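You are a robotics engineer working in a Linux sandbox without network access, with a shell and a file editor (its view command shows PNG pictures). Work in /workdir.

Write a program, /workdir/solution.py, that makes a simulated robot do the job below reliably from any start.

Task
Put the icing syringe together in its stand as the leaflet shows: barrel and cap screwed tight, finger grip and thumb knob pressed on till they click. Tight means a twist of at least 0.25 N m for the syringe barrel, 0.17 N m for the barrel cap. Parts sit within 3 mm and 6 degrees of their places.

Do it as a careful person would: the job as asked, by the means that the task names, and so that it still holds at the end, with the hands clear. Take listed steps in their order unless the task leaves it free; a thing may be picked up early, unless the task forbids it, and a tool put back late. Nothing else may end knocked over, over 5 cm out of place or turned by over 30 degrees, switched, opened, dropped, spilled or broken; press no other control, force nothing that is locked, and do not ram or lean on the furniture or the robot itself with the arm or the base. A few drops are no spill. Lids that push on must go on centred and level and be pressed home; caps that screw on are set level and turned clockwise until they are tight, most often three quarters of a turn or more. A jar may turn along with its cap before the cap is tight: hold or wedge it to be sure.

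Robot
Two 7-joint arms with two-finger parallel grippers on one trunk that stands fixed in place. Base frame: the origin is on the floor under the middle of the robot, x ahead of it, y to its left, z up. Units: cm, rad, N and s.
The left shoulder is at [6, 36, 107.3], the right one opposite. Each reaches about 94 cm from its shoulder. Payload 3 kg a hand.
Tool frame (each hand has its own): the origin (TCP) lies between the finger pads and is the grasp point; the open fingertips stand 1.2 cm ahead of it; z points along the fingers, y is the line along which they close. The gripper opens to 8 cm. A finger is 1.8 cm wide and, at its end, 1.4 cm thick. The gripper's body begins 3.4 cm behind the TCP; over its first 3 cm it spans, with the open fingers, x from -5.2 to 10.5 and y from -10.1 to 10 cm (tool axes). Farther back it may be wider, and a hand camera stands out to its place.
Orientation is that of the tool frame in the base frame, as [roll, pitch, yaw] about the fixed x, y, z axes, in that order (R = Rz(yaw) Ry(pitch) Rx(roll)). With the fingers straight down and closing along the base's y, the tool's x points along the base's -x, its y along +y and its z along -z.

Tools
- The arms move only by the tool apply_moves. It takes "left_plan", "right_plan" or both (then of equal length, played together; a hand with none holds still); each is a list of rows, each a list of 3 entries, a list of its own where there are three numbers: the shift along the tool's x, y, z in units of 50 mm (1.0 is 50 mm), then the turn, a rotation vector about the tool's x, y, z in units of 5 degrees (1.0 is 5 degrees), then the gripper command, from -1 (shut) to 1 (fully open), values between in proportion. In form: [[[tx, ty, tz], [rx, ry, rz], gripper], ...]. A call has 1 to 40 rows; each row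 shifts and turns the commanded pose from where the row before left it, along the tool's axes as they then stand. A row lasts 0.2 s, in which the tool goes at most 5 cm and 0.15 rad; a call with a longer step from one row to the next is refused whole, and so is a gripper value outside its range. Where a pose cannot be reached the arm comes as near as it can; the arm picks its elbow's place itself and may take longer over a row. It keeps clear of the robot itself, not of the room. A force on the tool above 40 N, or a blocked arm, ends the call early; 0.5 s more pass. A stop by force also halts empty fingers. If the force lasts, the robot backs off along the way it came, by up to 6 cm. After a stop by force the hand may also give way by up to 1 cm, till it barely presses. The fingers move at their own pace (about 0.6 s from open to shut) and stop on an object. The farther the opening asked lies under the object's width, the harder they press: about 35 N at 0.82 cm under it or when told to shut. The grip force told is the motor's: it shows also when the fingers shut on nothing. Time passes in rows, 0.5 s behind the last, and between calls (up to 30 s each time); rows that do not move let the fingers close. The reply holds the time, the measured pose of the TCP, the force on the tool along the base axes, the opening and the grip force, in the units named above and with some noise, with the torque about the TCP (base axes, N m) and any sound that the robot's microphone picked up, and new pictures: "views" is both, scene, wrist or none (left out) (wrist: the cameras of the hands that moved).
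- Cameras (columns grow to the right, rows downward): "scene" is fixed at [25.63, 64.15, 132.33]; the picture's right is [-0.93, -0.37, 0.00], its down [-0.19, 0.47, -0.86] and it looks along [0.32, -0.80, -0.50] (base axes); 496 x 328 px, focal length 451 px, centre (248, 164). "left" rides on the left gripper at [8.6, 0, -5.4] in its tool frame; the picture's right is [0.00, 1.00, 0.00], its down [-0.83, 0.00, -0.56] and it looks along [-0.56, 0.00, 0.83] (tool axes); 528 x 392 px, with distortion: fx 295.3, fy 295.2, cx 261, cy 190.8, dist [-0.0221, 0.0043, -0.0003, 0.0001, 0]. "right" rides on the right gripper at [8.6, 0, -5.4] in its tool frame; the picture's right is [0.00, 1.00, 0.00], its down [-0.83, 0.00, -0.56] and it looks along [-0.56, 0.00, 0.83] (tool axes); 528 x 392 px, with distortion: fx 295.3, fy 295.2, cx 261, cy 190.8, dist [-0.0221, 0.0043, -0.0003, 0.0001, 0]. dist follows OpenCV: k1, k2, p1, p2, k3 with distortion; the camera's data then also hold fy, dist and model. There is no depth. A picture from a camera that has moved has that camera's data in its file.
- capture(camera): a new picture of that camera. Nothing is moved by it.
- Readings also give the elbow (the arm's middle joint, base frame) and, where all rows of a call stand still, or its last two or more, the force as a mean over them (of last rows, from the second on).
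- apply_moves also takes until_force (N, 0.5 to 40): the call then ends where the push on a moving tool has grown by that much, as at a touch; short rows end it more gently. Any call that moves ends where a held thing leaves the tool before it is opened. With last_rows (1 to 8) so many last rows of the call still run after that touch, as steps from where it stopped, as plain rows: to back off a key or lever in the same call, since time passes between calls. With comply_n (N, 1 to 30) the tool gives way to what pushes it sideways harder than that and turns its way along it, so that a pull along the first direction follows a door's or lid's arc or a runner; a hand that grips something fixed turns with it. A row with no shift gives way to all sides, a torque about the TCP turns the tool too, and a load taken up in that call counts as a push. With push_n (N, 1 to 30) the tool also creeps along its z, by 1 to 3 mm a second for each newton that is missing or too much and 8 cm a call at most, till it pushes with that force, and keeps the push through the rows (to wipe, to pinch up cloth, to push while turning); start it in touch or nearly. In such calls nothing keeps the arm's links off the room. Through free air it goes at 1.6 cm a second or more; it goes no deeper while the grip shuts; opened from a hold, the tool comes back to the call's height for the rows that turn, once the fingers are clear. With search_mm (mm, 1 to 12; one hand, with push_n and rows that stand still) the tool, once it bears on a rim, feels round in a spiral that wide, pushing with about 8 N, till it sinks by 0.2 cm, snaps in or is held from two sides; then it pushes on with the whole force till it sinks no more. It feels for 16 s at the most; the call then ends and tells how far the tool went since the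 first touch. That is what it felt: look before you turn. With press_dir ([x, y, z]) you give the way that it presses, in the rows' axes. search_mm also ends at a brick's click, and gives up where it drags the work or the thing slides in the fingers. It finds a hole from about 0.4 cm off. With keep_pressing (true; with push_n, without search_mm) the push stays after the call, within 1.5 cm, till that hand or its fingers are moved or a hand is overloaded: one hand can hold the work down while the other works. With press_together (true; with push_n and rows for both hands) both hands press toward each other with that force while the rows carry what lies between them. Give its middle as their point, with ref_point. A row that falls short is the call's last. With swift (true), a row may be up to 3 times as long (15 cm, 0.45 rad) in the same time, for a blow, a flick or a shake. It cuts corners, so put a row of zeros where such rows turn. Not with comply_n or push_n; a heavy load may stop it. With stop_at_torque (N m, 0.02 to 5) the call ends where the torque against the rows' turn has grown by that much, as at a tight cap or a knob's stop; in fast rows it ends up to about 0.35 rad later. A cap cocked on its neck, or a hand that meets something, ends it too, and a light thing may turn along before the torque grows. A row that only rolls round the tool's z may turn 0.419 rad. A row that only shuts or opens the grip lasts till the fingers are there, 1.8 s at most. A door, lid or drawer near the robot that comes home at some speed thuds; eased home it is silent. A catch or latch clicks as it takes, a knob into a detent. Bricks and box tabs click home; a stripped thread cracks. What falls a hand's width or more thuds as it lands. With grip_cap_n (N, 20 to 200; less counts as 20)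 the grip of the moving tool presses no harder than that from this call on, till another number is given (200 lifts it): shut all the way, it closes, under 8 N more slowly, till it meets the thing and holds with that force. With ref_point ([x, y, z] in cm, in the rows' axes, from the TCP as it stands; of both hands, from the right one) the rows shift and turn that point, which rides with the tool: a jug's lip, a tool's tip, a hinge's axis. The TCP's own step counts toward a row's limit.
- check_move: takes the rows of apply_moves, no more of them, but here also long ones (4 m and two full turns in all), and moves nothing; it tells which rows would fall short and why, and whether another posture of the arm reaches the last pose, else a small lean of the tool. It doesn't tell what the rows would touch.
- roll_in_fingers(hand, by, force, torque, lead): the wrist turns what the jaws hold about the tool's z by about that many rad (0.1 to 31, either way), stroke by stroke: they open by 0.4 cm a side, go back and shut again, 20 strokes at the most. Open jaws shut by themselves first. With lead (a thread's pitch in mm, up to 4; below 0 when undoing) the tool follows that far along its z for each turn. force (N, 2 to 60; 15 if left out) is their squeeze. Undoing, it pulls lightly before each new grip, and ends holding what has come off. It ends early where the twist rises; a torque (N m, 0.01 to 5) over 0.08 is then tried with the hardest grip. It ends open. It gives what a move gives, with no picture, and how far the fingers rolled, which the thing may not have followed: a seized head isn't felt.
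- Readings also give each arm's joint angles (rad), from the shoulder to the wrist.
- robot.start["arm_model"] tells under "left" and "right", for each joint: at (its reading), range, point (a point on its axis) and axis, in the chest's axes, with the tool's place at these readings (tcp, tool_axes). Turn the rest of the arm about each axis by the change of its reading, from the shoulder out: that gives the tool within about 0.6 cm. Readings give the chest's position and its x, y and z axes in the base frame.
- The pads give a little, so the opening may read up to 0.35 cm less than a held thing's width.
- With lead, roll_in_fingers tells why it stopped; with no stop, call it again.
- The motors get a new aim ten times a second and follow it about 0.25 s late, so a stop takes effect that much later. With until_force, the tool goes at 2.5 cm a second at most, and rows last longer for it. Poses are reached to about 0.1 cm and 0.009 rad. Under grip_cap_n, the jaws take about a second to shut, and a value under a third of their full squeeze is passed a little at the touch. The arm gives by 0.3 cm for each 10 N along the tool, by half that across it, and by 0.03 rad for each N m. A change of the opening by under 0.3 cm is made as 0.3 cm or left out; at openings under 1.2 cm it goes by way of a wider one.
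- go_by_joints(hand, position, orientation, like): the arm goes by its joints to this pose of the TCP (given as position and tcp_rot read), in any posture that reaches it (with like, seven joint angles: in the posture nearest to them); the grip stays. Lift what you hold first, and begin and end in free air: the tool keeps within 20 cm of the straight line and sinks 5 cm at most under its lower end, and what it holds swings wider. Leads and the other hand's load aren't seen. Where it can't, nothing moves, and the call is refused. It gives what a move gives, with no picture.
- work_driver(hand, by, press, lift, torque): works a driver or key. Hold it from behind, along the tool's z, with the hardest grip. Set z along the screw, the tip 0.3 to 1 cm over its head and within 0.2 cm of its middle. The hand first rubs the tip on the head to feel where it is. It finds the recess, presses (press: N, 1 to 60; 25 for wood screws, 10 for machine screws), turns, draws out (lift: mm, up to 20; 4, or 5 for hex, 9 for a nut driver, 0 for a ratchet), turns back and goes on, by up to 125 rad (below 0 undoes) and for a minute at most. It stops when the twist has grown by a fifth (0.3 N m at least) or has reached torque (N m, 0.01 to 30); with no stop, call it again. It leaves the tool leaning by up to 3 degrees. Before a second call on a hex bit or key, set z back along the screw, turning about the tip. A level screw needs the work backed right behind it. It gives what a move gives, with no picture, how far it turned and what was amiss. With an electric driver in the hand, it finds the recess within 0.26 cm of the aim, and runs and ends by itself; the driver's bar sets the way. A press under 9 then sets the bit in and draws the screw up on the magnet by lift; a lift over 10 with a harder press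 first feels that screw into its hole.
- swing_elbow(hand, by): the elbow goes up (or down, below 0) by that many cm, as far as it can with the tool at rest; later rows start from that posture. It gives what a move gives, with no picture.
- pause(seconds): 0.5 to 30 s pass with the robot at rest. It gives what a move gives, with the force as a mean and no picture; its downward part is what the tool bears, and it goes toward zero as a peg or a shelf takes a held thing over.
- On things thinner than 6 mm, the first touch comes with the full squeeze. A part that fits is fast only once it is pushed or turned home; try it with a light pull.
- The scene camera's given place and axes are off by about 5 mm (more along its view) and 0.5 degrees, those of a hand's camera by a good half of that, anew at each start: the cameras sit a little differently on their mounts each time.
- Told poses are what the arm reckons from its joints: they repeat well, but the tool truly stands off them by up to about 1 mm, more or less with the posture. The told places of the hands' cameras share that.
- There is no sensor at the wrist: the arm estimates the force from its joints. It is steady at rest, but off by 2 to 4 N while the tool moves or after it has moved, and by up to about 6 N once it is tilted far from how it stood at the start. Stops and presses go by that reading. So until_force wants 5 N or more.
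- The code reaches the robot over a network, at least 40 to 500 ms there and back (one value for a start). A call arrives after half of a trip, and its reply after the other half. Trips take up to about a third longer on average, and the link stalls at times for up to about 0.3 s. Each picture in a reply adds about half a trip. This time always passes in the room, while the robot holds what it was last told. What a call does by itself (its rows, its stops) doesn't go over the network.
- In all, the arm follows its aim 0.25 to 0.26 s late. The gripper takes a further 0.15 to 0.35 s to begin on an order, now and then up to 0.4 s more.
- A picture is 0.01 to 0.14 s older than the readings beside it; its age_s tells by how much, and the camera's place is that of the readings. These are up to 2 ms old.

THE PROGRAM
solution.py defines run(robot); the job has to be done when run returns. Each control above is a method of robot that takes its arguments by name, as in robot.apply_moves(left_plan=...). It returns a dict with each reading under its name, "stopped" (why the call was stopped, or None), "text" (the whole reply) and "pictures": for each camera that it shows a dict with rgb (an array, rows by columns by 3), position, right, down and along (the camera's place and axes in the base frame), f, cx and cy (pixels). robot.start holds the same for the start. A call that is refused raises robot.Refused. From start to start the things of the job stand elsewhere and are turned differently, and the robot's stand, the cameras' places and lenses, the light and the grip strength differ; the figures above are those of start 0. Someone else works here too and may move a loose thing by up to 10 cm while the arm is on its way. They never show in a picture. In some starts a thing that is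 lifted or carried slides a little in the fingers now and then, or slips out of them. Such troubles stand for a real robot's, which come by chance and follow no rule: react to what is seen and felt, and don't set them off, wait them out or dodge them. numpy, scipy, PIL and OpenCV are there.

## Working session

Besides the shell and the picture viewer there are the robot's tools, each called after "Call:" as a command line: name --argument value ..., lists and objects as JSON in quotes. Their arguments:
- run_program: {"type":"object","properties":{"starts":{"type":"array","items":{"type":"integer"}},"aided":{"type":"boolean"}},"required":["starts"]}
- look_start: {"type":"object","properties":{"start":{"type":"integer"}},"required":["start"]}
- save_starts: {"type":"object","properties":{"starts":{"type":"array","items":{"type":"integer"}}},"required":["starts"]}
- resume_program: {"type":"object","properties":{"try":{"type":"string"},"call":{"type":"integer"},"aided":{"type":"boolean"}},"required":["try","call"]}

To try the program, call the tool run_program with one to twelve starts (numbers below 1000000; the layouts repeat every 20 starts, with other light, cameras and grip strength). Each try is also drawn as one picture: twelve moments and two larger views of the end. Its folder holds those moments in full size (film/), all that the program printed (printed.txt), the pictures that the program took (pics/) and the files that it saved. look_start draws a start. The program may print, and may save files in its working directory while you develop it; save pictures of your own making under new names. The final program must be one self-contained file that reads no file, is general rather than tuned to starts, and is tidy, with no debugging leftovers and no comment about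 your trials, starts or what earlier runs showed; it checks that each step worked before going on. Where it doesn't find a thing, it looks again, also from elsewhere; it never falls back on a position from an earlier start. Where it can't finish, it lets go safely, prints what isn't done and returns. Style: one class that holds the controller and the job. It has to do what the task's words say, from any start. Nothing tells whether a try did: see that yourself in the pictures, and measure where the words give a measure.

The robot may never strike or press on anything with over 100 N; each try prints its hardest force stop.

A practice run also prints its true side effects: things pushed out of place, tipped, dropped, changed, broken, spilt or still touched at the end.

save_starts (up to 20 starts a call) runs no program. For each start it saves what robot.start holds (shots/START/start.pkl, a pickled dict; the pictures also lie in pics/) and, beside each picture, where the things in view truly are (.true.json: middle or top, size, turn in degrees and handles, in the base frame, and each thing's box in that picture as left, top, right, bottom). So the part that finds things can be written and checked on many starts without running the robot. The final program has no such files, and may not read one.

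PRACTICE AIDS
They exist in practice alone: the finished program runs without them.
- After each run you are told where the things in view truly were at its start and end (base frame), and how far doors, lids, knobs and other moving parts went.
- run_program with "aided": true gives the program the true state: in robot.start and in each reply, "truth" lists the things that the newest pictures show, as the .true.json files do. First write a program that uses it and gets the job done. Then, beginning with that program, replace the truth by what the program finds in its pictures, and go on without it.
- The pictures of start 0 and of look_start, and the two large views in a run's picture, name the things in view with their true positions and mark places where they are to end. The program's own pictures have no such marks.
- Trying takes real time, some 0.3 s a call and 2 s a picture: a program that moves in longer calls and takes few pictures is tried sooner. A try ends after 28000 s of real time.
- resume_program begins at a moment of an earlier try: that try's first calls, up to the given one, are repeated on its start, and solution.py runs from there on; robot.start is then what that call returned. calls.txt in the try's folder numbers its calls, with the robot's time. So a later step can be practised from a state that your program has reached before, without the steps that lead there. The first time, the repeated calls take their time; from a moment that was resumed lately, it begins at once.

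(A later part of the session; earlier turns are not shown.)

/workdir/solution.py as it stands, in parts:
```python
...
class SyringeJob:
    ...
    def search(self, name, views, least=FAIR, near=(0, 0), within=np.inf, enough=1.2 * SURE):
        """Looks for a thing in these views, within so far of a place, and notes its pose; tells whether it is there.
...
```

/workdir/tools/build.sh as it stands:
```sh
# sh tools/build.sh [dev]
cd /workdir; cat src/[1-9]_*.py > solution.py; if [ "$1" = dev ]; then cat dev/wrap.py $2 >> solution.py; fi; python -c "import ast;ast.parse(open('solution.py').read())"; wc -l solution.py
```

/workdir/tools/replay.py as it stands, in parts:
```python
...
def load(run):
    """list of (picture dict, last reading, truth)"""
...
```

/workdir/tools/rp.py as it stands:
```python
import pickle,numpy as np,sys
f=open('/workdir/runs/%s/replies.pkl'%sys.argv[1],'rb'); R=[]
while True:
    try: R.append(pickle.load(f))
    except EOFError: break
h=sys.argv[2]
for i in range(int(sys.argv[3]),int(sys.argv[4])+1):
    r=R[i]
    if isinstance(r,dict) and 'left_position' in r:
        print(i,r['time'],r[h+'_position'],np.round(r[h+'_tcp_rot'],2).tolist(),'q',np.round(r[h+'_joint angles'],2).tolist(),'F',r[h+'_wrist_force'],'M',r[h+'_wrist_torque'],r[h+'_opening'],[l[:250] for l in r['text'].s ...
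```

```bash
cd /workdir; python tools/rp.py 037_start80 left 141 157 | cut -c1-130; echo; python tools/rp.py 037_start73 left 191 199| cut -c1-130; echo; python tools/rp.py 036_start78 right 141 161| cut -c1-130; python - <<'E'
import pickle,numpy as np
s=pickle.load(open('/workdir/shots/0/start.pkl','rb')); print(s['arm_model']['left']['range'])
E
```

```text
141 238.0 [64.49, -17.25, 76.3] [-3.14, -0.52, -1.73] q [0.6, 1.12, 0.13, 1.19, 0.57, 0.66, 1.62] F [-0.2, 1.5, 1.1] M [-0.2, -0.1
142 239.6 [64.49, -17.25, 76.31] [-3.14, -0.52, -1.73] q [0.6, 1.12, 0.13, 1.19, 0.57, 0.66, 1.62] F [0.1, 1.5, 1.2] M [-0.21, -0.
143 241.0 [64.44, -17.25, 79.24] [-3.14, -0.52, -1.73] q [0.6, 1.05, 0.12, 1.24, 0.57, 0.68, 1.64] F [0.9, 2.1, -0.8] M [-0.27, -0
145 246.9 [54.31, 10.4, 90.21] [-3.13, 1.04, 2.1] q [-0.89, 0.99, 1.14, 2.59, -0.25, -0.46, -1.02] F [-0.5, -0.4, 0.5] M [-0.13, -
147 248.7 [54.34, 10.38, 92.27] [-3.13, 1.04, 2.1] q [-0.93, 0.95, 1.2, 2.61, -0.24, -0.43, -0.99] F [1.7, -0.3, 0.0] M [-0.02, -0
149 253.9 [54.33, 16.22, 90.19] [3.12, 1.04, 0.78] q [-0.98, 1.33, 1.32, 1.91, -0.33, 1.34, -1.81] F [0.1, 0.6, 1.5] M [0.0, -0.21
152 258.4 [53.88, 16.56, 84.3] [-3.14, 1.04, 1.74] q [-1.2, 1.27, 1.13, 2.48, -0.41, 0.13, -1.4] F [3.0, 2.3, 2.5] M [0.16, -0.13,
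154 260.7 [53.95, 16.39, 82.28] [3.14, 1.05, 1.75] q [-1.17, 1.31, 1.08, 2.46, -0.42, 0.1, -1.43] F [2.9, 1.4, 2.9] M [0.16, -0.03
155 262.4 [53.92, 16.36, 81.32] [3.14, 1.05, 1.75] q [-1.16, 1.33, 1.06, 2.45, -0.43, 0.1, -1.44] F [1.9, 0.4, 2.6] M [0.11, 0.05,
156 263.8 [53.93, 16.37, 81.32] [3.14, 1.05, 1.75] q [-1.16, 1.33, 1.06, 2.45, -0.43, 0.1, -1.44] F [2.0, 0.5, 2.5] M [0.14, 0.04,
157 265.4 [53.89, 16.41, 87.28] [-3.14, 1.05, 1.75] q [-1.23, 1.24, 1.19, 2.51, -0.4, 0.14, -1.35] F [1.0, 1.6, -0.4] M [-0.19, -0

191 324.5 [41.14, -16.9, 76.36] [3.14, -0.52, 1.98] q [1.48, 1.19, -0.73, 1.22, 0.56, 1.49, -0.42] F [1.0, -1.1, 0.3] M [-0.11, -0
192 326.1 [41.13, -16.91, 76.38] [3.14, -0.52, 1.98] q [1.48, 1.19, -0.73, 1.22, 0.56, 1.49, -0.42] F [1.0, -1.1, 0.2] M [-0.12, -
193 327.5 [41.13, -16.92, 79.32] [3.14, -0.52, 1.98] q [1.5, 1.14, -0.76, 1.24, 0.56, 1.53, -0.44] F [1.2, -2.7, -2.3] M [0.09, -0
195 332.5 [47.5, -7.46, 88.67] [3.14, 1.04, -3.14] q [2.23, 1.33, -1.13, 2.24, 1.06, 0.04, 0.6] F [-2.4, 1.9, -0.6] M [0.15, -0.22
197 334.3 [47.56, -7.44, 90.75] [3.14, 1.04, 3.14] q [2.25, 1.31, -1.18, 2.26, 1.06, 0.07, 0.57] F [-2.5, 2.0, -0.2] M [0.12, -0.2
199 339.4 [44.83, -9.29, 88.67] [2.98, -0.14, 1.63] q [1.8, 0.66, -0.94, 2.01, 0.43, 0.79, -0.88] F [0.1, -0.7, 0.2] M [-0.05, -0.

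141 207.1 [63.29, -26.47, 76.24] [3.14, -0.26, -3.07] q [0.66, 0.81, -0.53, 1.82, 0.53, 0.94, -0.24] F [-0.3, 0.7, 2.0] M [0.0, -0
142 208.3 [63.24, -26.46, 79.24] [3.14, -0.26, -3.08] q [0.68, 0.74, -0.56, 1.85, 0.49, 0.98, -0.22] F [0.2, -0.1, -0.7] M [0.23, 
144 212.3 [59.66, -29.74, 87.56] [-3.14, 1.05, 2.44] q [1.62, 1.2, -1.08, 2.47, 0.81, -0.1, 0.86] F [-1.1, -0.2, -2.4] M [-0.05, 0
146 213.7 [59.67, -29.75, 89.54] [-3.14, 1.05, 2.45] q [1.65, 1.18, -1.13, 2.48, 0.79, -0.08, 0.83] F [-0.9, -0.7, -2.2] M [-0.06,
148 220.7 [58.76, -8.42, 102.41] [-3.13, 1.31, -1.75] q [-1.13, 1.59, 1.44, 2.32, -0.91, 0.25, -0.79] F [0.0, -0.6, -2.6] M [0.12,
150 222.1 [58.77, -8.44, 104.37] [-3.14, 1.31, -1.76] q [-1.13, 1.53, 1.48, 2.33, -0.83, 0.24, -0.81] F [-0.2, 0.0, -2.1] M [0.08,
152 224.9 [59.39, -21.44, 90.49] [-3.14, 1.05, -1.56] q [-1.32, 1.48, 1.34, 2.23, -0.6, 0.68, -1.3] F [0.8, 0.0, -1.5] M [0.18, -0
155 228.4 [60.2, -21.99, 84.52] [-3.14, 1.04, -2.09] q [-1.15, 1.23, 1.02, 2.4, -0.7, -0.16, -0.95] F [-1.6, -0.6, -1.0] M [0.05, 
157 230.1 [60.11, -21.67, 82.26] [3.13, 1.02, -2.1] q [-1.1, 1.24, 0.98, 2.37, -0.7, -0.18, -0.96] F [0.4, -1.1, 0.9] M [-0.06, 0.
158 231.1 [60.23, -21.75, 82.35] [3.13, 1.02, -2.1] q [-1.11, 1.24, 0.98, 2.37, -0.7, -0.18, -0.96] F [-0.1, -0.6, -0.8] M [-0.05,
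159 232.1 [60.21, -21.62, 82.29] [-3.14, 1.01, -2.09] q [-1.09, 1.23, 0.97, 2.37, -0.7, -0.18, -0.95] F [-0.8, -0.7, -0.5] M [0.19
160 233.6 [60.28, -21.66, 81.44] [3.14, 1.02, -2.1] q [-1.09, 1.26, 0.96, 2.35, -0.7, -0.18, -0.97] F [-0.3, -1.0, -0.3] M [-0.04,
161 234.8 [60.18, -21.66, 81.41] [3.14, 1.02, -2.1] q [-1.09, 1.25, 0.96, 2.36, -0.71, -0.18, -0.97] F [0.4, -1.2, -0.8] M [-0.13,
[[-2.86234, 2.86234], [-1.72788, 1.72788], [-2.86234, 2.86234], [0.10472, 3.03687], [-2.86234, 2.86234], [-0.57596, 3.12414], [-3.64774, 2.07694]]
```

```bash
cd /workdir; sed -n 60,216p src/2_vision.py
```

```text
    """The table's colour as one camera shows it: the middle of the orange pixels."""
    pixels = np.concatenate([chroma(v)[:260:3, 120:400:3].reshape(-1, 3) for v in views])
    orange = pixels[(pixels[:, 1] > 0.6 * pixels[:, 0]) & (pixels[:, 2] > np.percentile(pixels[:, 2], 30))]
    return np.median(orange[orange[:, 1] > 0.7 * np.percentile(orange[:, 1], 80)], 0)


def colour_map(view, colour):
    """How far each pixel has a colour, from 0 to 1, judged against the table's wood."""
    redder, yellower, brighter = np.moveaxis(chroma(view) - view.camera.wood, -1, 0)
    red, blue, lit = ramp(redder, 0.12, 0.28), ramp(-redder, 0.42, 0.55), ramp(brighter, -1.6, -1.1)
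    other = ramp(-yellower, 0.09, 0.22)
    return {'red': red * ramp(redder - yellower, 0.3, 0.55), 'blue': blue, 'pale': other * (1 - red) * (1 - blue) * lit,
            'wood': (1 - other) * (1 - ramp(redder - yellower, 0.3, 0.55)) * lit}[colour].astype(np.float32)


def open_pixels(view, screens):
    """1 where neither the hand nor one of these sets of faces is in the way."""
    mask = np.ones(view.rgb.shape[:2], np.uint8)
    for quads in (view.screen, *screens):
        ahead = ((quads - view.pose[:3, 3]) @ view.pose[:3, 2] > 1).all(1)
        for corners in project(view, quads[ahead]).round().astype(np.int32):
            cv2.fillConvexPoly(mask, corners, 0)
    return cv2.erode(mask, np.ones((5, 5))).astype(np.float32)


def colour_layers(views, colour, screens):
    """A function of the height over the table: for each cell, how far the views show the colour there, and how many
    of them see it."""
    masks = [open_pixels(v, screens) for v in views]
    images, layers = [np.dstack([colour_map(v, colour) * m, m]) for v, m in zip(views, masks)], {}

    def layer(height):
        if height not in layers:
            points = np.dstack([CELLS, np.full(CELLS.shape[:2], TABLE + height, np.float32)])
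            total = sum(sample(image, project(v, points)) for v, image in zip(views, images))
            layers[height] = total[..., 0] / np.maximum(total[..., 1], 0.5), total[..., 1]
        return layers[height]
    return layer


def colour_match(layer, points, ground):
    """For each cell: how well a thing made of these points, standing there, fills a patch of its colour."""
    cells = np.round(points[:, :2] / CELL).astype(int)
    reach = abs(cells).max() + 4
    footprint = np.zeros((2 * reach + 1,) * 2, np.uint8)
    footprint[tuple((cells + reach).T)] = 1
    surround = np.float32(cv2.dilate(footprint, np.ones((7, 7))) - cv2.dilate(footprint, np.ones((3, 3))))
    step = CELL * np.ceil(np.ptp(points[:, 2]) / 5)
    heights, filled, seen = np.round(points[:, 2] / step) * step, 0, 0
    for height in np.unique(heights):
        kernel = np.zeros_like(surround)
        np.add.at(kernel, tuple((cells[heights == height] + reach).T), 1 / len(points))
        share, count = layer(height)
        filled = filled + cv2.filter2D(share, -1, kernel, borderType=cv2.BORDER_CONSTANT)
        seen = seen + cv2.filter2D(np.minimum(count, 1), -1, kernel, borderType=cv2.BORDER_CONSTANT)
    return filled / np.maximum(seen, 0.7) - 0.85 * cv2.filter2D(layer(ground)[0], -1, surround / surround.sum())


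def hidden(points, eye, quads):
    """Which points lie behind one of these faces."""
    corners = (quads - eye).astype(np.float32)
    normals = unit(np.cross(corners[:, 2] - corners[:, 0], corners[:, 3] - corners[:, 1]))
    depth = (normals * corners[:, 0]).sum(1)
    corners, normals, depth = corners[depth < 0], normals[depth < 0], depth[depth < 0]
    rays = (points - eye).astype(np.float32).T
    sides = np.cross(corners, np.roll(corners, -1, 1)).reshape(-1, 3)
    within = (sides @ rays <= 0).reshape(len(corners), 4, -1).all(1)
    return (within & (normals @ rays < depth[:, None] - 0.06)).any(0)


def in_sight(points, view, others):
    """Which points lie in the picture, and behind neither the hand nor one of the other things."""
    eye, pixels, blocking = view.pose[:3, 3], project(view, points), [view.screen]
    inside = ((pixels > 6) & (pixels < np.array(view.rgb.shape[1::-1]) - 7)).all(1)
    if inside.any():
        for other in others:
            middle = apply(other.pose, other.shape.middle) - eye
            if np.linalg.norm(np.cross(unit(points[inside] - eye), middle), axis=1).min() < other.shape.radius:
                blocking.append(apply(other.pose, other.shape.faces))
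        inside[inside] = ~hidden(points[inside], eye, np.concatenate(blocking))
    return inside


def outline(thing, view, others):
    """The edge points of a thing that a view should show, and what share of its edges that is."""
    eye, model = view.pose[:3, 3], thing.shape
    front = np.einsum('ikj,ij->ik', model.normals, apply(np.linalg.inv(thing.pose), eye) - model.at) > 0
    index = np.flatnonzero((front[:, 0] != front[:, 1]) | (model.sharp & front[:, 0]))
    index = index[~hidden(apply(thing.pose, model.at[index]), eye, apply(thing.pose, model.faces))]
    shown = in_sight(apply(thing.pose, model.at[index]), view, [other for other in others if other is not thing])
    return index[shown], shown.sum() / max(len(index), 1)


def edge_offsets(thing, view, index, spread):
    """For edge points of the model: how far the picture's edge lies off (px), how sure that is, the length that each
    point stands for, and how the offset changes as the point shifts."""
    points = apply(thing.pose, thing.shape.at[index])
    pixels = project(view, points)
    slope = np.stack([project(view, points + 0.01 * axis) - pixels for axis in (X, Y, Z)], -1) / 0.01
    tangent = np.einsum('nij,nj->ni', slope, thing.shape.along[index] @ thing.pose[:3, :3].T)
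    length, tangent = np.minimum(np.linalg.norm(tangent, axis=1) / 4, 1), unit(tangent)
    normal, steps = tangent[:, ::-1] * (1, -1), np.arange(-np.ceil(2 * spread + 1.5), 2 * spread + 1.6, 0.5)
    line = pixels[:, None] + normal[:, None] * steps[:, None]
    profile = sum(sample(view.smooth, line + side * tangent[:, None], cv2.INTER_CUBIC).astype(np.float32)
                  for side in (-1.5, -0.5, 0.5, 1.5)) / 4
    change = profile[:, 2:] - profile[:, :-2]
    strength = np.sqrt((change ** 2).sum(-1) + 4 * ((change - change.mean(-1, keepdims=True)) ** 2).sum(-1))
    before, here, after = strength[:, :-2], strength[:, 1:-1], strength[:, 2:]
    offsets = steps[2:-2] + 0.25 * np.clip((after - before) / np.maximum(2 * here - before - after, 1e-3), -1, 1)
    weights = (here >= before) * (here > after) * here ** 2 / (here ** 2 + (3 * view.grain) ** 2)
    weights = weights * np.exp(-offsets ** 2 / (2 * spread ** 2))
    total = weights.sum(1)
    return ((weights * offsets).sum(1) / np.maximum(total, 1e-9), weights.max(1), length,
            np.einsum('ni,nij->nj', normal, slope))


def fit(things, views, others=(), spreads=(4, 3, 2, 1.5, 1, 0.8), cameras=()):
    """Moves the things, and the mounts of these cameras, till the models' edges lie on those in the pictures.

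    thing.slack tells how far each shift (cm) and turn (degrees) may be off. Afterwards thing.match is
    the share of its edges that the pictures bear out, and thing.shown the share that they show at best."""
    slack = np.concatenate([t.slack for t in things] + [(0.3, 0.3, 0.3, 0.4, 0.4, 0.4)] * len(cameras)).reshape(-1, 6)
    prior = 1 / (slack * ((1,) * 3 + (np.pi / 180,) * 3)).ravel() ** 2
    moved, outlines = np.zeros(len(prior)), {}
    for round_, spread in enumerate((*spreads, None)):
        if round_ in (0, 3):
            outlines = {(i, j): outline(thing, view, (*things, *others))
                        for i, thing in enumerate(things) for j, view in enumerate(views)}
        normal, pull, borne = np.diag(prior), -prior * moved, np.zeros((len(things), 2))
        for (i, j), (index, _) in outlines.items():
            if len(index) < 4:
                continue
            thing, view = things[i], views[j]
            offset, sure, length, slope = edge_offsets(thing, view, index, spread or 1.0)
            borne[i] += sure @ length, length.sum()
            points, rows = apply(thing.pose, thing.shape.at[index]), np.zeros((len(index), len(slack), 6))
            rows[:, i] = np.c_[slope, np.cross(points - apply(thing.pose, thing.shape.middle), slope)]
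            for k, camera in enumerate(cameras, len(things)):
                if camera is view.camera:
                    eye, axes = view.pose[:3, 3], view.pose[:3, :3]
                    rows[:, k] = -np.c_[slope @ axes, np.cross(points - eye, slope) @ axes]
            rows, weight = rows.reshape(len(index), -1), length * sure / (sure + 0.2) / (spread or 1.0) ** 2
            normal, pull = normal + rows.T @ (rows * weight[:, None]), pull + rows.T @ (weight * offset)
        if spread is None:
            break
        step = np.linalg.solve(normal, pull)
        moved, step = moved + step, step.reshape(-1, 6)
        for thing, change in zip(things, step):
            middle = apply(thing.pose, thing.shape.middle)
            thing.pose = frame(middle + change[:3], exp(change[3:])) @ frame(-middle) @ thing.pose
        for camera, change in zip(cameras, step[len(things):]):
            camera.mount = camera.mount @ frame(change[:3], exp(change[3:]))
        for view in views:
            view.pose = view.told @ view.camera.mount
    for i, thing in enumerate(things):
        thing.match = borne[i, 0] / max(borne[i, 1], 10)
        thing.shown = max(outlines[i, j][1] for j in range(len(views)))
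```

```bash
cd /workdir; cat src/3_finding.py; sh tools/build.sh; python - <<'E'
import ast,re
s=open('/workdir/solution.py').read(); t=ast.parse(s)
names=[n.name for n in ast.walk(t) if isinstance(n,(ast.FunctionDef,ast.ClassDef))]
for n in t.body:
    if isinstance(n,ast.Assign):
        names+=[x.id for tg in n.targets for x in ast.walk(tg) if isinstance(x,ast.Name)]
print('unused:',[n for n in names if len(re.findall(r'\b%s\b'%n,s))<2])
print([l for l in s.split('\n') if re.search(r'(?i)trial|\bstart \d|debug|truth|earlier run',l) and ('#' in l or '"""' in l)])
E
```

```text
# ---------------------------------------------------------------- finding things

SCALE_LINES = 2.5 + 1.1 * np.arange(6)
SHAPES = {name: shape(solids, 1.2 if name == 'leaflet' else 0.45) for name, solids in SOLIDS.items()}
# For each thing: its colour, the turn after which it looks the same, and the tilts at which it can rest.
LOOKS = {
    'stand': ('pale', 60, (0,)), 'ring': ('red', 60, (0, 180, 90)), 'cap': ('red', 0, (0, 180, 142, 90)),
    'knob': ('red', 0, (0, 180, 90)), 'seal': ('blue', 0, (0,)), 'barrel': ('pale', 0, (90, 0)),
    'plunger': ('pale', 0, (0, 95)), 'grip': ('pale', 180, (0, 82)), 'nozzle': ('pale', 0, (0, 64, 113, 180)),
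}
# In the fingers the clear barrel is near enough for its scale lines to show.
HELD_SHAPES = {**SHAPES, 'barrel': shape(SOLIDS['barrel'] + [
    lathe([(1.8, z - 0.04), (1.91, z - 0.04), (1.91, z + 0.04), (1.8, z + 0.04)]) for z in SCALE_LINES])}
# How far a thing may be off from where it is thought to be: three shifts and three turns.
PINNED = (1, 1, 0.001, 0.001, 0.001, 20)
RESTING = (1, 1, 0.05, 0.05, 0.05, 20)
TUMBLED = (1, 1, 0.3, 6, 6, 20)
ADRIFT = (1, 1, 1, 15, 15, 15)
GRIPPED = (0.2, 0.02, 0.2, 0.3, 3, 0.3)


def make_thing(name, pose, slack=RESTING, model=None):
    return Record(name=name, shape=model or SHAPES[name], pose=pose, slack=slack, match=1, shown=0)


def middle_of(thing):
    return apply(thing.pose, thing.shape.middle)


def lies(thing):
    return abs(thing.pose[2, 2]) < 0.5


def difference(thing, pose):
    """How far a thing's middle has shifted from where it is in this pose, and by how many degrees it has turned."""
    swing = np.linalg.norm(log(pose[:3, :3].T @ thing.pose[:3, :3]))
    return middle_of(thing) - apply(pose, thing.shape.middle), np.degrees(swing)


def rested(thing, slack):
    """A thing set exactly on the table, at the nearest of the tilts at which it can rest."""
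    axis, model = thing.pose[:3, 2], thing.shape
    error = min((tilt - angle(axis, Z) for tilt in LOOKS[thing.name][2]), key=abs)
    axes = turn(unit(np.cross(Z, axis)), error) @ thing.pose[:3, :3]
    position = (*(middle_of(thing) - axes @ model.middle)[:2], TABLE - (model.skin @ axes[2]).min())
    return altered(thing, pose=frame(position, axes), slack=slack)


def lookalikes(colour, known):
    """The faces of those known things that may show this colour; of the stand, the foot counts as pale only."""
    alike = ['leaflet', 'stand'] + [name for name, looks in LOOKS.items() if looks[0] == colour]
    first_solid = {'stand': 0 if colour == 'pale' else 1}
    return [apply(t.pose, faces(t.shape.solids[first_solid.get(t.name, 0):])) for t in known if t.name in alike]


def peaks(score, count, apart):
    """Cells of the highest scores, at least apart (cm) from each other."""
    score = score.copy()
    for _ in range(count):
        cell = np.unravel_index(score.argmax(), score.shape)
        yield cell
        score[np.linalg.norm(CELLS - CELLS[cell], axis=-1) < apart] = -9


def best_of(scores):
    scores = np.array(scores)
    return scores.max(0), scores.argmax(0)


def ranked(guesses, views, known, shown):
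    """Fits the likelier guesses to the views and returns them, the best first. A guess's score runs from 0 to 1, and is
    less where less than this share of it is shown."""
    guesses = sorted(guesses, key=lambda guess: -guess.weight * guess.match)
    for count, spreads in ((24, (4, 2.5)), (4, (3, 2, 1.5, 1, 0.8))):
        for guess in guesses[:count]:
            fit([guess], views, known, spreads)
            guess.score = guess.match * guess.weight * ramp(guess.shown, shown - 0.4, shown)
        guesses = sorted(guesses[:24], key=lambda guess: -guess.score)
    return guesses


def search_table(name, views, known, table, grounds, model):
    """The likely poses of a thing that rests on the table, apart from the known things; the best first."""
    colour, period, rests = LOOKS[name]
    layer, guesses = colour_layers(views, colour, lookalikes(colour, known)), []
    for ground, tilt in product(grounds, rests):
        upright = tilt % 180 == 0
        for yaws in [range(0, period or 1, 15)] if upright else np.arange(0, 360, 15).reshape(4, -1):
            poses = []
            for yaw in yaws:
                axes = turn(Z, yaw) @ turn(X, tilt) @ turn(Z, 30 * (period == 60))
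                poses.append(frame((*(-axes @ model.middle)[:2], ground - (model.skin @ axes[2]).min()), axes))
            fill, which = best_of([colour_match(layer, apply(pose, model.skin[::3]), ground) for pose in poses])
            fill[~table] = 0
            spins = (0, 20, 40) if period == 60 and upright else (0,)
            for cell, spin in product(peaks(fill, 5 if upright else 2, 3), spins):
                if fill[cell] > max(0.2, 0.5 * fill.max()):
                    pose = frame((*CELLS[cell], TABLE)) @ poses[which[cell]] @ frame(axes=turn(Z, spin))
                    guess = make_thing(name, pose, RESTING if tilt % 90 == 0 else TUMBLED, model)
                    guess.weight = np.sqrt(fill[cell]) * (1 if tilt == rests[0] else 0.9)
                    guesses.append(guess)
    return ranked(guesses, views, known, 0.75)


def search_stand(name, views, known, seat, reach):
    """The likeliest pose of a part that is on the stand: in its seat, or caught up to reach above it, maybe askew."""
    colour, period, _ = LOOKS[name]
    images, model, guesses = [colour_map(view, colour) for view in views], SHAPES[name], []
    leans = [np.eye(3)] + [turn(turn(Z, yaw)[0], tilt) for tilt in (12, 28) for yaw in range(0, 360, 60)]
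    for lift, lean, spin in product(np.arange(0, reach, 0.5), leans, range(0, period or 1, 20)):
        pose = seat @ frame(model.middle + lift * Z, lean @ turn(Z, spin)) @ frame(-model.middle)
        guesses.append(make_thing(name, pose, TUMBLED))
    for guess in guesses:
        points = apply(guess.pose, model.skin[::len(model.skin) // 60])
        shares = np.concatenate([sample(image, project(view, points)[None])[0][in_sight(points, view, known)]
                                 for view, image in zip(views, images)])
        guess.weight = 0.9 * np.sqrt(shares.sum() / max(len(shares), 8))
        fit([guess], views, known, ())
    return ranked(guesses, views, known, 0.5)[0]


def colour_patches(thing, views, known, chance):
    """For the views that show a thing best: the map of its colour, some such pixels round it, and the px per cm."""
    middle, colour, patches = middle_of(thing), LOOKS[thing.name][0], []
    points, screens = apply(thing.pose, thing.shape.skin[::20]), lookalikes(colour, known)
    for view in sorted(views, key=lambda view: -in_sight(points, view, known).mean())[:4]:
        image, scale = colour_map(view, colour), view.focus[0] / np.linalg.norm(middle - view.pose[:3, 3])
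        pixels = np.argwhere(image * open_pixels(view, screens) > 0.5)[:, ::-1]
        pixels = pixels[np.linalg.norm(pixels - project(view, middle), axis=1) < (thing.shape.radius + 1.2) * scale]
        if len(pixels) > 20:
            pixels = np.float32(chance.permutation(pixels)[:30])
            patches.append(Record(view=view, image=image, pixels=pixels, scale=scale))
    return patches


def coverage(clouds, patches):
    """For each cloud of points: how far it keeps within the patches of colour, and fills them."""
    cover = np.zeros(len(clouds))
    for patch in patches:
        pixels = np.float32(project(patch.view, clouds))
        gaps = np.sqrt([((pixels - pixel) ** 2).sum(-1).min(1) for pixel in patch.pixels]) / patch.scale
        cover += sample(patch.image, pixels).mean(1) * ramp(-gaps, -0.7, -0.3).mean(0) / len(patches)
    return cover


def search_round(thing, views, known):
    """The likeliest pose near a doubtful one, at any tilt: a dropped part may lean on its neighbours.
    Random poses are varied till they cover the thing's colour in the pictures, and the best are fitted to the edges."""
    model, chance = thing.shape, np.random.default_rng(0)
    points = np.float32(chance.permutation(model.skin)[:120] - model.middle)
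    patches = colour_patches(thing, views, known, chance)
    middles, axes = np.tile(middle_of(thing) + 0.5 * Z, (1200, 1)), Rotation.random(1200, chance).as_matrix()
    rounds = (1, 0.8, 0, 60), (20, 0.4, 0.25, 40), (20, 0.25, 0.15, 30), (20, 0.15, 0.08, 24)
    for copies, shift, swing, kept in rounds:
        middles, axes = middles.repeat(copies, 0), axes.repeat(copies, 0)
        middles, axes = chance.normal(middles, shift), exp(chance.normal(0, swing, middles.shape)) @ axes
        middles[:, 2] = np.maximum(middles[:, 2], TABLE - (axes[:, 2] @ points.T).min(1))
        cover = coverage(points @ axes.swapaxes(1, 2) + middles[:, None], patches)
        best = np.arange(0, len(cover), copies) + cover.reshape(-1, copies).argmax(1)
        best = best[np.argsort(-cover[best])[:kept]]
        middles, axes, cover = middles[best], axes[best], cover[best]
    guesses = [make_thing(thing.name, pose, ADRIFT, model) for pose in frame(middles, axes) @ frame(-model.middle)]
    for guess, share in zip(guesses, cover):
        guess.weight = 0.85 * np.sqrt(share)
    return ranked(guesses, views, known, 0.5)[0]


def wood_cells(views, height=0):
    """For each cell: whether a view shows bare wood through it at this height, and whether any shows it at all."""
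    layers = [colour_layers([view], 'wood', ())(height) for view in views]
    return np.max([share for share, _ in layers], 0), np.max([count for _, count in layers], 0) > 0.9


def table_top(wood):
    """The cells of the table: the hull of the largest stretch of wood."""
    _, labels, sizes, _ = cv2.connectedComponentsWithStats(cv2.erode((wood > 0.7).astype(np.uint8), np.ones((3, 3))))
    stretch = (labels == 1 + sizes[1:, cv2.CC_STAT_AREA].argmax()).astype(np.uint8)
    return cv2.fillConvexPoly(stretch, cv2.convexHull(cv2.findNonZero(stretch)), 1) > 0


def find_leaflets(views, wood, seen):
    """The leaflets that stand in a row at the back of the table: no wood under them, wood before and beside them."""
    offsets = np.stack(np.meshgrid(*[np.arange(-52, 53) * CELL] * 2, indexing='ij'), -1)
    yaws, evidence, scores = np.arange(-114, -65, 2), np.float32((2 * wood - 1) * seen), []
    for yaw in yaws:
        along, back = np.moveaxis(offsets @ turn(Z, yaw)[:2, :2], -1, 0)
        inside = np.float32((abs(along) < 20.8) & (back > -7) & (back < 5))
        border = (abs(along) < 24) & (back > -9.25) & ((back < -5.25) | (abs(along) > 18) & (back < 0))
        contrast = cv2.filter2D(evidence, -1, border * (1 - 2 * inside), borderType=cv2.BORDER_CONSTANT)
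        scores.append((contrast - cv2.filter2D(wood, -1, inside, borderType=cv2.BORDER_CONSTANT)) / border.sum())
    score, which = best_of(scores)
    score[abs(CELLS[..., 0] - CELLS[next(peaks(score, 1, 0))][0]) > 8] = 0
    slack = (0.5, 0.5, 0.02, 0.1, 0.1, 2)
    leaflets = [make_thing('leaflet', frame((*CELLS[cell], TABLE), turn(Z, yaws[which[cell]])), slack)
                for cell in peaks(score, 2, 42) if score[cell] > 0.1]
    if leaflets:
        outlines = [altered(v, smooth=np.uint8(np.dstack([200 * colour_map(v, 'wood')] * 3)), grain=15) for v in views]
        fit(leaflets, outlines, spreads=(8, 6, 4, 3, 2, 1.5, 1))
    return leaflets


def find_holder(seal, views, known):
    """The wooden block on whose peg the seal lies."""
    poses = frame((*seal.pose[:2, 3], TABLE), turn(Z, range(0, 360, 10))) @ frame(HOLDER_PEG * X)
    trials = [make_thing('holder', pose, (0.3, 0.3, 0.04, 0.3, 0.3, 5)) for pose in poses]
    for trial in trials:
        fit([trial], views, known, (3, 1.5))
    return max(trials, key=lambda trial: trial.match)


def slid_home(barrel, views, known):
    """The best fit of a lying barrel, whose threaded ends match the model at several places along its axis."""
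    trials = [altered(barrel, pose=barrel.pose @ frame(shift * Z)) for shift in (0, -0.3, 0.3, -0.6, 0.6)]
    for trial in trials:
        fit([trial], views, known, (2, 1.5, 1, 0.8))
    return max(trials, key=lambda trial: trial.match)


def barrel_upside(barrel, views, known):
    """Above 0 where the barrel's model has its top at the right end: the red scale lies nearer to the top."""
    heights, screens, vote = np.arange(1.4, 8.61, 0.05), [apply(t.pose, t.shape.faces) for t in known], 0
    lines = np.cos(2 * np.pi * (heights - SCALE_LINES[0]) / 1.1) * (abs(heights - SCALE_LINES.mean()) < 3.3)
    for view in views:
        facing = heading(apply(np.linalg.inv(barrel.pose), view.pose[:3, 3]))
        wall = 1.9 * (turn(Z, facing + np.arange(-40, 41, 5)) @ X)[:, None] + np.outer(heights, Z)
        pixels = project(view, apply(barrel.pose, wall))
        if sample(open_pixels(view, screens), pixels).mean() > 0.95:
            profile = sample(chroma(view)[..., 0], pixels).mean(0)
            vote += (profile - cv2.blur(profile[None], (22, 1))[0]) @ (lines - lines[::-1])
    return vote
1727 solution.py
unused: ['__init__']
[]
```

Call:
run_program --starts '[220,221,222,223,224,225]'

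```text
start 220: the program ran to its end; ended at 631 s after 405 calls; force stops 0; side effects: none; picture: runs/038_start220/film.png
truly, at the start (base frame, cm): syringe stand middle [62.7, -2.8, 77.2], turned -88.0 degrees; nozzle ring middle [55.6, 10.5, 75.1], turned 36.0 degrees; star nozzle middle [48.7, 2.9, 76.8], turned 87.0 degrees; silicone seal middle [65.5, 20.8, 78.4], turned -79.0 degrees; syringe plunger middle [78.5, -25.6, 80.7], turned -179.0 degrees; syringe barrel middle [63.9, -19.5, 76.0], turned 81.0 degrees; barrel cap middle [52.6, -18.3, 75.4], turned 94.0 degrees; finger grip middle [49.9, -8.6, 75.3], turned -160.0 degrees; thumb knob middle [52.9, -25.0, 74.9], turned -157.0 degrees; syringe leaflet middle [81.6, 1.4, 88.3], turned -91.0 degrees; nozzle holder middle [66.2, 17.3, 76.2], turned -79.0 degrees; roller cage middle [59.5, 38.4, 74.9], turned -72.0 degrees
truly, at the end (base frame, cm): syringe stand middle [62.7, -2.7, 77.2], turned -84.0 degrees; nozzle ring middle [62.7, -2.7, 80.7], turned 36.0 degrees; star nozzle middle [62.6, -2.6, 79.8], turned 71.0 degrees; silicone seal middle [62.6, -2.6, 80.6], turned -84.0 degrees; syringe plunger middle [62.6, -2.7, 89.4], turned 171.0 degrees; syringe barrel middle [62.7, -2.7, 85.9], turned 119.0 degrees; barrel cap middle [62.7, -2.7, 91.1], turned 69.0 degrees; finger grip middle [62.7, -2.7, 92.7], turned -83.0 degrees; thumb knob middle [62.6, -2.7, 96.1], turned -157.0 degrees; centre knob middle [50.5, 70.5, 74.7], turned -90.0 degrees; bronze bush middle [52.0, 47.5, 74.9], turned -90.0 degrees; turntable foot middle [61.5, 60.0, 77.1], turned -90.0 degrees

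start 221: the program ran to its end; ended at 1041 s after 592 calls; force stops 0; side effects: none; picture: runs/038_start221/film.png
truly, at the start (base frame, cm): syringe stand middle [53.3, -1.4, 77.2], turned -93.0 degrees; nozzle ring middle [41.0, 12.5, 75.1], turned -93.0 degrees; star nozzle middle [43.3, 22.9, 76.8], turned -137.0 degrees; silicone seal middle [54.9, 18.8, 78.4], turned -90.0 degrees; syringe plunger middle [60.0, -28.6, 80.7], turned 160.0 degrees; syringe barrel middle [48.9, -21.2, 76.0], turned 50.0 degrees; barrel cap middle [41.7, 0.5, 75.4], turned 58.0 degrees; finger grip middle [40.0, -8.4, 75.3], turned 86.0 degrees; thumb knob middle [63.4, -18.6, 74.9], turned -132.0 degrees; syringe leaflet middle [69.2, 6.6, 88.3], turned -91.0 degrees; nozzle holder middle [54.9, 15.2, 76.2], turned -90.0 degrees; roller cage middle [49.5, 38.4, 74.9], turned -72.0 degrees; light switch rocker middle [78.5, -20.0, 124.3], turned to 7.0 degrees (shut -7.0, open 7.0); turntable leaflet middle [71.8, 52.5, 88.3], turned -90.0 degrees
truly, at the end (base frame, cm): syringe stand middle [53.0, -1.7, 77.2], turned -97.0 degrees; nozzle ring middle [53.0, -1.7, 80.7], turned -157.0 degrees; star nozzle middle [53.0, -1.7, 79.8], turned -128.0 degrees; silicone seal middle [53.1, -1.7, 80.6], turned -99.0 degrees; syringe plunger middle [53.0, -1.7, 89.4], turned 165.0 degrees; syringe barrel middle [53.0, -1.7, 85.9], turned 128.0 degrees; barrel cap middle [53.0, -1.7, 91.1], turned -125.0 degrees; finger grip middle [53.0, -1.7, 92.7], turned 84.0 degrees; thumb knob middle [53.4, -12.9, 75.4], turned 165.0 degrees; centre knob middle [40.5, 70.5, 74.7], turned -90.0 degrees; bronze bush middle [42.0, 47.5, 74.9], turned -90.0 degrees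; turntable foot middle [51.5, 60.0, 77.1], turned -90.0 degrees; roller cage middle [49.5, 38.4, 74.9], turned -72.0 degrees; small platter middle [50.0, 81.5, 74.9], turned -90.0 degrees; turntable leaflet middle [71.8, 52.5, 88.3], turned -90.0 degrees
truly, parts that move: light switch rocker turns from -7 (shut) to 7 (open) degrees: 7 at the start, 7 to 7 on the way, 7 at the end
Not done: knob; the knob did not go in.

start 222: the program ran to its end; ended at 777 s after 466 calls; force stops 0; side effects: none; picture: runs/038_start222/film.png
truly, at the start (base frame, cm): syringe stand middle [55.0, 11.6, 77.2], turned -91.0 degrees; nozzle ring middle [47.5, -0.6, 75.1], turned -7.0 degrees; star nozzle middle [58.1, 24.8, 75.7], turned -52.0 degrees; silicone seal middle [53.6, 32.4, 78.4], turned -96.0 degrees; syringe plunger middle [45.5, 22.8, 80.7], turned 66.0 degrees; syringe barrel middle [56.7, -8.8, 76.0], turned -76.0 degrees; barrel cap middle [36.1, -1.9, 75.4], turned -42.0 degrees; finger grip middle [41.2, 31.6, 75.3], turned -13.0 degrees; thumb knob middle [48.2, -8.0, 74.9], turned -6.0 degrees; syringe leaflet middle [71.5, 6.9, 88.3], turned -90.0 degrees; nozzle holder middle [53.2, 28.8, 76.2], turned -96.0 degrees; roller cage middle [49.5, 53.4, 74.9], turned -72.0 degrees; turntable leaflet middle [71.8, 67.5, 88.3], turned -90.0 degrees
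truly, at the end (base frame, cm): syringe stand middle [55.2, 11.6, 77.2], turned -93.0 degrees; nozzle ring middle [55.2, 11.6, 80.7], turned -35.0 degrees; silicone seal middle [55.3, 11.6, 80.6], turned -128.0 degrees; syringe plunger middle [55.2, 11.6, 89.4], turned 50.0 degrees; syringe barrel middle [55.2, 11.6, 85.9], turned -44.0 degrees; barrel cap middle [55.2, 11.6, 91.1], turned 128.0 degrees; finger grip middle [55.2, 11.6, 92.7], turned 86.0 degrees; thumb knob middle [55.2, 11.6, 96.1], turned -12.0 degrees; bronze bush middle [42.0, 62.5, 74.9], turned -90.0 degrees; roller cage middle [49.5, 53.4, 74.9], turned -72.0 degrees; turntable foot middle [51.5, 75.0, 77.1], turned -90.0 degrees; centre knob middle [40.5, 85.5, 74.7], turned -90.0 degrees; turntable leaflet middle [71.8, 67.5, 88.3], turned -90.0 degrees

start 223: the program ran to its end; ended at 665 s after 442 calls; force stops 0; side effects: none; picture: runs/038_start223/film.png
truly, at the start (base frame, cm): syringe stand middle [42.0, 1.7, 77.2], turned -109.0 degrees; nozzle ring middle [44.4, 17.0, 75.1], turned 134.0 degrees; star nozzle middle [57.7, 2.8, 76.8], turned 15.0 degrees; silicone seal middle [54.6, 21.5, 78.4], turned -81.0 degrees; syringe plunger middle [37.9, -19.1, 80.7], turned 122.0 degrees; syringe barrel middle [52.8, -16.6, 76.0], turned 114.0 degrees; barrel cap middle [44.6, -12.4, 75.4], turned -81.0 degrees; finger grip middle [46.8, -28.3, 75.3], turned 143.0 degrees; thumb knob middle [67.1, -29.2, 74.9], turned 139.0 degrees; nozzle holder middle [55.2, 17.9, 76.2], turned -81.0 degrees; syringe leaflet middle [70.0, -2.7, 88.3], turned -88.0 degrees; roller cage middle [49.5, 38.4, 74.9], turned -72.0 degrees; turntable leaflet middle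 [71.8, 52.5, 88.3], turned -90.0 degrees; bronze bush middle [42.0, 47.5, 74.9], turned -90.0 degrees
truly, at the end (base frame, cm): syringe stand middle [44.7, -1.2, 77.2], turned -118.0 degrees; nozzle ring middle [44.7, -1.2, 80.7], turned 121.0 degrees; star nozzle middle [44.7, -1.2, 79.8], turned -172.0 degrees; silicone seal middle [44.7, -1.2, 80.6], turned 82.0 degrees; syringe plunger middle [44.6, -1.2, 89.4], turned 114.0 degrees; syringe barrel middle [44.7, -1.2, 85.9], turned 121.0 degrees; barrel cap middle [44.7, -1.2, 91.1], turned 158.0 degrees; finger grip middle [44.7, -1.2, 92.7], turned -119.0 degrees; thumb knob middle [44.6, -1.2, 96.1], turned 146.0 degrees; centre knob middle [40.5, 70.5, 74.7], turned -90.0 degrees; bronze bush middle [42.0, 47.5, 74.9], turned -90.0 degrees; turntable foot middle [51.5, 60.0, 77.1], turned -90.0 degrees; roller cage middle [49.5, 38.4, 74.9], turned -72.0 degrees; small platter middle [50.0, 81.5, 74.9], turned -90.0 degrees; turntable leaflet middle [71.8, 52.5, 88.3], turned -90.0 degrees

start 224: the program ran to its end; ended at 693 s after 447 calls; force stops 0; side effects: none; picture: runs/038_start224/film.png
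truly, at the start (base frame, cm): syringe stand middle [61.6, 9.2, 77.2], turned -90.0 degrees; nozzle ring middle [52.2, 21.2, 75.1], turned -169.0 degrees; star nozzle middle [55.3, -6.4, 76.8], turned -63.0 degrees; silicone seal middle [65.6, 28.6, 78.4], turned -89.0 degrees; syringe plunger middle [64.5, -17.8, 80.7], turned 51.0 degrees; syringe barrel middle [64.5, -4.4, 76.0], turned 75.0 degrees; barrel cap middle [51.6, 6.3, 75.4], turned -90.0 degrees; finger grip middle [52.6, -17.6, 75.3], turned -159.0 degrees; thumb knob middle [49.1, -8.6, 74.9], turned -93.0 degrees; nozzle holder middle [65.6, 25.0, 76.2], turned -89.0 degrees; syringe leaflet middle [80.0, 7.5, 88.3], turned -91.0 degrees; roller cage middle [59.5, 48.4, 74.9], turned -72.0 degrees
truly, at the end (base frame, cm): syringe stand middle [61.8, 9.2, 77.2], turned -86.0 degrees; nozzle ring middle [61.8, 9.2, 80.7], turned -145.0 degrees; star nozzle middle [61.9, 9.1, 79.8], turned -92.0 degrees; silicone seal middle [61.8, 9.1, 80.6], turned 126.0 degrees; syringe plunger middle [61.8, 9.2, 89.4], turned 49.0 degrees; syringe barrel middle [61.8, 9.2, 85.9], turned 135.0 degrees; barrel cap middle [61.8, 9.2, 91.1], turned 160.0 degrees; finger grip middle [61.8, 9.2, 92.7], turned -88.0 degrees; thumb knob middle [61.8, 9.2, 96.1], turned -96.0 degrees; bronze bush middle [52.0, 57.5, 74.9], turned -90.0 degrees; centre knob middle [50.5, 80.5, 74.7], turned -90.0 degrees; roller cage middle [59.5, 48.4, 74.9], turned -72.0 degrees; turntable foot middle [61.5, 70.0, 77.1], turned -90.0 degrees

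start 225: the program ran to its end; ended at 778 s after 496 calls; force stops 0; side effects: none; picture: runs/038_start225/film.png
truly, at the start (base frame, cm): syringe stand middle [64.0, -8.0, 77.2], turned -90.0 degrees; nozzle ring middle [50.8, 2.2, 75.1], turned -178.0 degrees; star nozzle middle [57.8, 2.5, 75.7], turned 31.0 degrees; silicone seal middle [65.5, 11.2, 78.4], turned -102.0 degrees; syringe plunger middle [67.8, -25.0, 80.7], turned -106.0 degrees; syringe barrel middle [59.3, -33.1, 76.0], turned 45.0 degrees; barrel cap middle [70.7, -17.9, 75.4], turned -92.0 degrees; finger grip middle [54.0, 12.1, 75.3], turned 10.0 degrees; thumb knob middle [50.9, -29.6, 74.9], turned -63.0 degrees; nozzle holder middle [64.8, 7.7, 76.2], turned -102.0 degrees; syringe leaflet middle [81.9, -8.0, 88.3], turned -90.0 degrees; roller cage middle [59.5, 33.4, 74.9], turned -72.0 degrees
truly, at the end (base frame, cm): syringe stand middle [64.0, -8.0, 77.2], turned -86.0 degrees; nozzle ring middle [63.9, -8.0, 80.7], turned -146.0 degrees; star nozzle middle [64.0, -8.0, 79.8], turned 127.0 degrees; silicone seal middle [64.0, -8.0, 80.6], turned 111.0 degrees; syringe plunger middle [63.9, -8.0, 89.4], turned -112.0 degrees; syringe barrel middle [63.9, -8.0, 85.9], turned 79.0 degrees; barrel cap middle [63.9, -8.0, 91.1], turned 146.0 degrees; finger grip middle [63.9, -8.0, 92.7], turned 78.0 degrees; thumb knob middle [63.9, -8.0, 96.1], turned -69.0 degrees; centre knob middle [50.5, 65.5, 74.7], turned -90.0 degrees; bronze bush middle [52.0, 42.5, 74.9], turned -90.0 degrees; turntable foot middle [61.5, 55.0, 77.1], turned -90.0 degrees
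truly, parts that move: light switch rocker turns from -7 (shut) to 7 (open) degrees: 7 at the start, 7 to 7 on the way, 7 at the end
```

```bash
cd /workdir; tail -3 solution.py; ls runs/038_start221/pics/*.png | xargs -n1 basename | tail -50 | tr '\n' ' '; echo; awk '$1>380' runs/038_start221/calls.txt | awk '{printf "%s:%d:%s ", $1,$2,substr($4,1,3)}'; cat tools/mont.py
```

```text
def run(robot):
    SyringeJob(robot).run()
315_right.png 318_right.png 326_right.png 329_right.png 334_left.png 337_left.png 345_left.png 348_left.png 395_left.png 398_left.png 422_left.png 426_left.png 429_left.png 432_left.png 439_left.png 442_left.png 452_left.png 455_left.png 460_right.png 463_right.png 476_right.png 479_right.png 482_right.png 485_right.png 488_right.png 496_right.png 499_right.png 503_right.png 506_right.png 514_right.png 517_right.png 528_right.png 531_right.png 540_right.png 543_right.png 552_right.png 555_right.png 564_right.png 567_right.png 575_right.png 578_right.png 587_right.png 590_right.png 598_right.png 601_right.png 610_right.png 613_right.png 621_right.png 624_right.png 635_right.png 
381:617:app 382:617:cap 383:617:che 384:620:app 385:620:cap 386:621:che 387:623:app 388:623:cap 389:624:che 390:627:app 391:627:cap 392:628:app 393:630:app 394:632:app 395:633:app 396:634:che 397:637:app 398:637:cap 399:638:che 400:640:app 401:641:cap 402:642:app 403:643:app 404:647:app 405:651:app 406:652:app 407:653:app 408:653:che 409:656:app 410:656:cap 411:657:che 412:660:app 413:660:cap 414:661:che 415:666:app 416:666:che 417:670:app 418:670:cap 419:670:che 420:673:app 421:673:cap 422:675:app 423:676:app 424:678:app 425:679:app 426:680:app 427:681:che 428:685:app 429:686:app 430:688:app 431:688:che 432:691:app 433:691:cap 434:692:che 435:695:app 436:695:cap 437:695:che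 438:698:app 439:698:cap 440:701:che 441:703:app 442:704:cap 443:704:che 444:707:app 445:707:cap 446:709:app 447:711:app 448:712:app 449:714:app 450:716:app 451:716:che 452:718:app 453:719:cap 454:719:che 455:722:app 456:722:cap 457:724:che 458:726:app 459:726:cap 460:727:che 461:728:app 462:728:cap 463:730:app 464:731:app 465:733:app 466:735:app 467:736:app 468:736:che 469:739:app 470:739:cap 471:739:che 472:742:app 473:742:cap 474:744:app 475:745:app 476:746:app 477:748:app 478:765:app 479:766:app 480:767:app 481:768:che 482:769:app 483:769:cap 484:770:che 485:772:app 486:772:cap 487:774:app 488:775:app 489:776:app 490:794:app 491:795:app 492:796:app 493:796:che 494:802:app 495:802:cap 496:802:che 497:805:app 498:805:cap 499:807:app 500:808:app 501:825:app 502:827:app 503:828:app 504:828:che 505:830:app 506:830:cap 507:830:che 508:833:app 509:833:cap 510:835:app 511:836:app 512:853:app 513:855:app 514:856:app 515:856:che 516:857:app 517:858:cap 518:858:che 519:861:app 520:861:cap 521:863:app 522:864:app 523:881:app 524:882:app 525:884:app 526:884:che 527:887:app 528:888:cap 529:888:che 530:891:app 531:891:cap 532:893:app 533:894:app 534:911:app 535:912:app 536:914:app 537:914:che 538:916:app 539:916:cap 540:917:che 541:919:app 542:919:cap 543:921:app 544:922:app 545:939:app 546:940:app 547:942:app 548:942:che 549:943:app 550:943:cap 551:944:che 552:946:app 553:947:cap 554:948:app 555:950:app 556:967:app 557:968:app 558:969:app 559:970:che 560:971:app 561:971:cap 562:972:che 563:975:app 564:975:cap 565:976:app 566:978:app 567:995:app 568:996:app 569:997:app 570:997:che 571:999:app 572:999:cap 573:1000:che 574:1002:app 575:1002:cap 576:1004:app 577:1005:app 578:1006:app 579:1007:app 580:1024:app 581:1026:app 582:1027:app 583:1027:che 584:1030:app 585:1030:cap 586:1030:che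 587:1032:app 588:1033:app 589:1035:app 590:1037:app 591:1038:che 592:1041:app import sys,pickle,numpy as np,cv2
def mont(ims,cols,scale=1.0,path='/workdir/view/a.png',labels=None):
    ims=[cv2.resize(i,None,fx=scale,fy=scale,interpolation=cv2.INTER_CUBIC) if scale!=1 else i.copy() for i in ims]
    h=max(i.shape[0] for i in ims); w=max(i.shape[1] for i in ims); rows=-(-len(ims)//cols)
    W=np.zeros((rows*h,cols*w,3),np.uint8)
    for k,i in enumerate(ims):
        i=np.ascontiguousarray(i)
        if labels: cv2.putText(i,str(labels[k]),(3,13),0,0.45,(0,0,0),3); cv2.putText(i,str(labels[k]),(3,13),0,0.45,(255,255,0),1)
        W[k//cols*h:k//cols*h+i.shape[0],k%cols*w:k%cols*w+i.shape[1]]=i
    cv2.imwrite(path,W[...,::-1])
```

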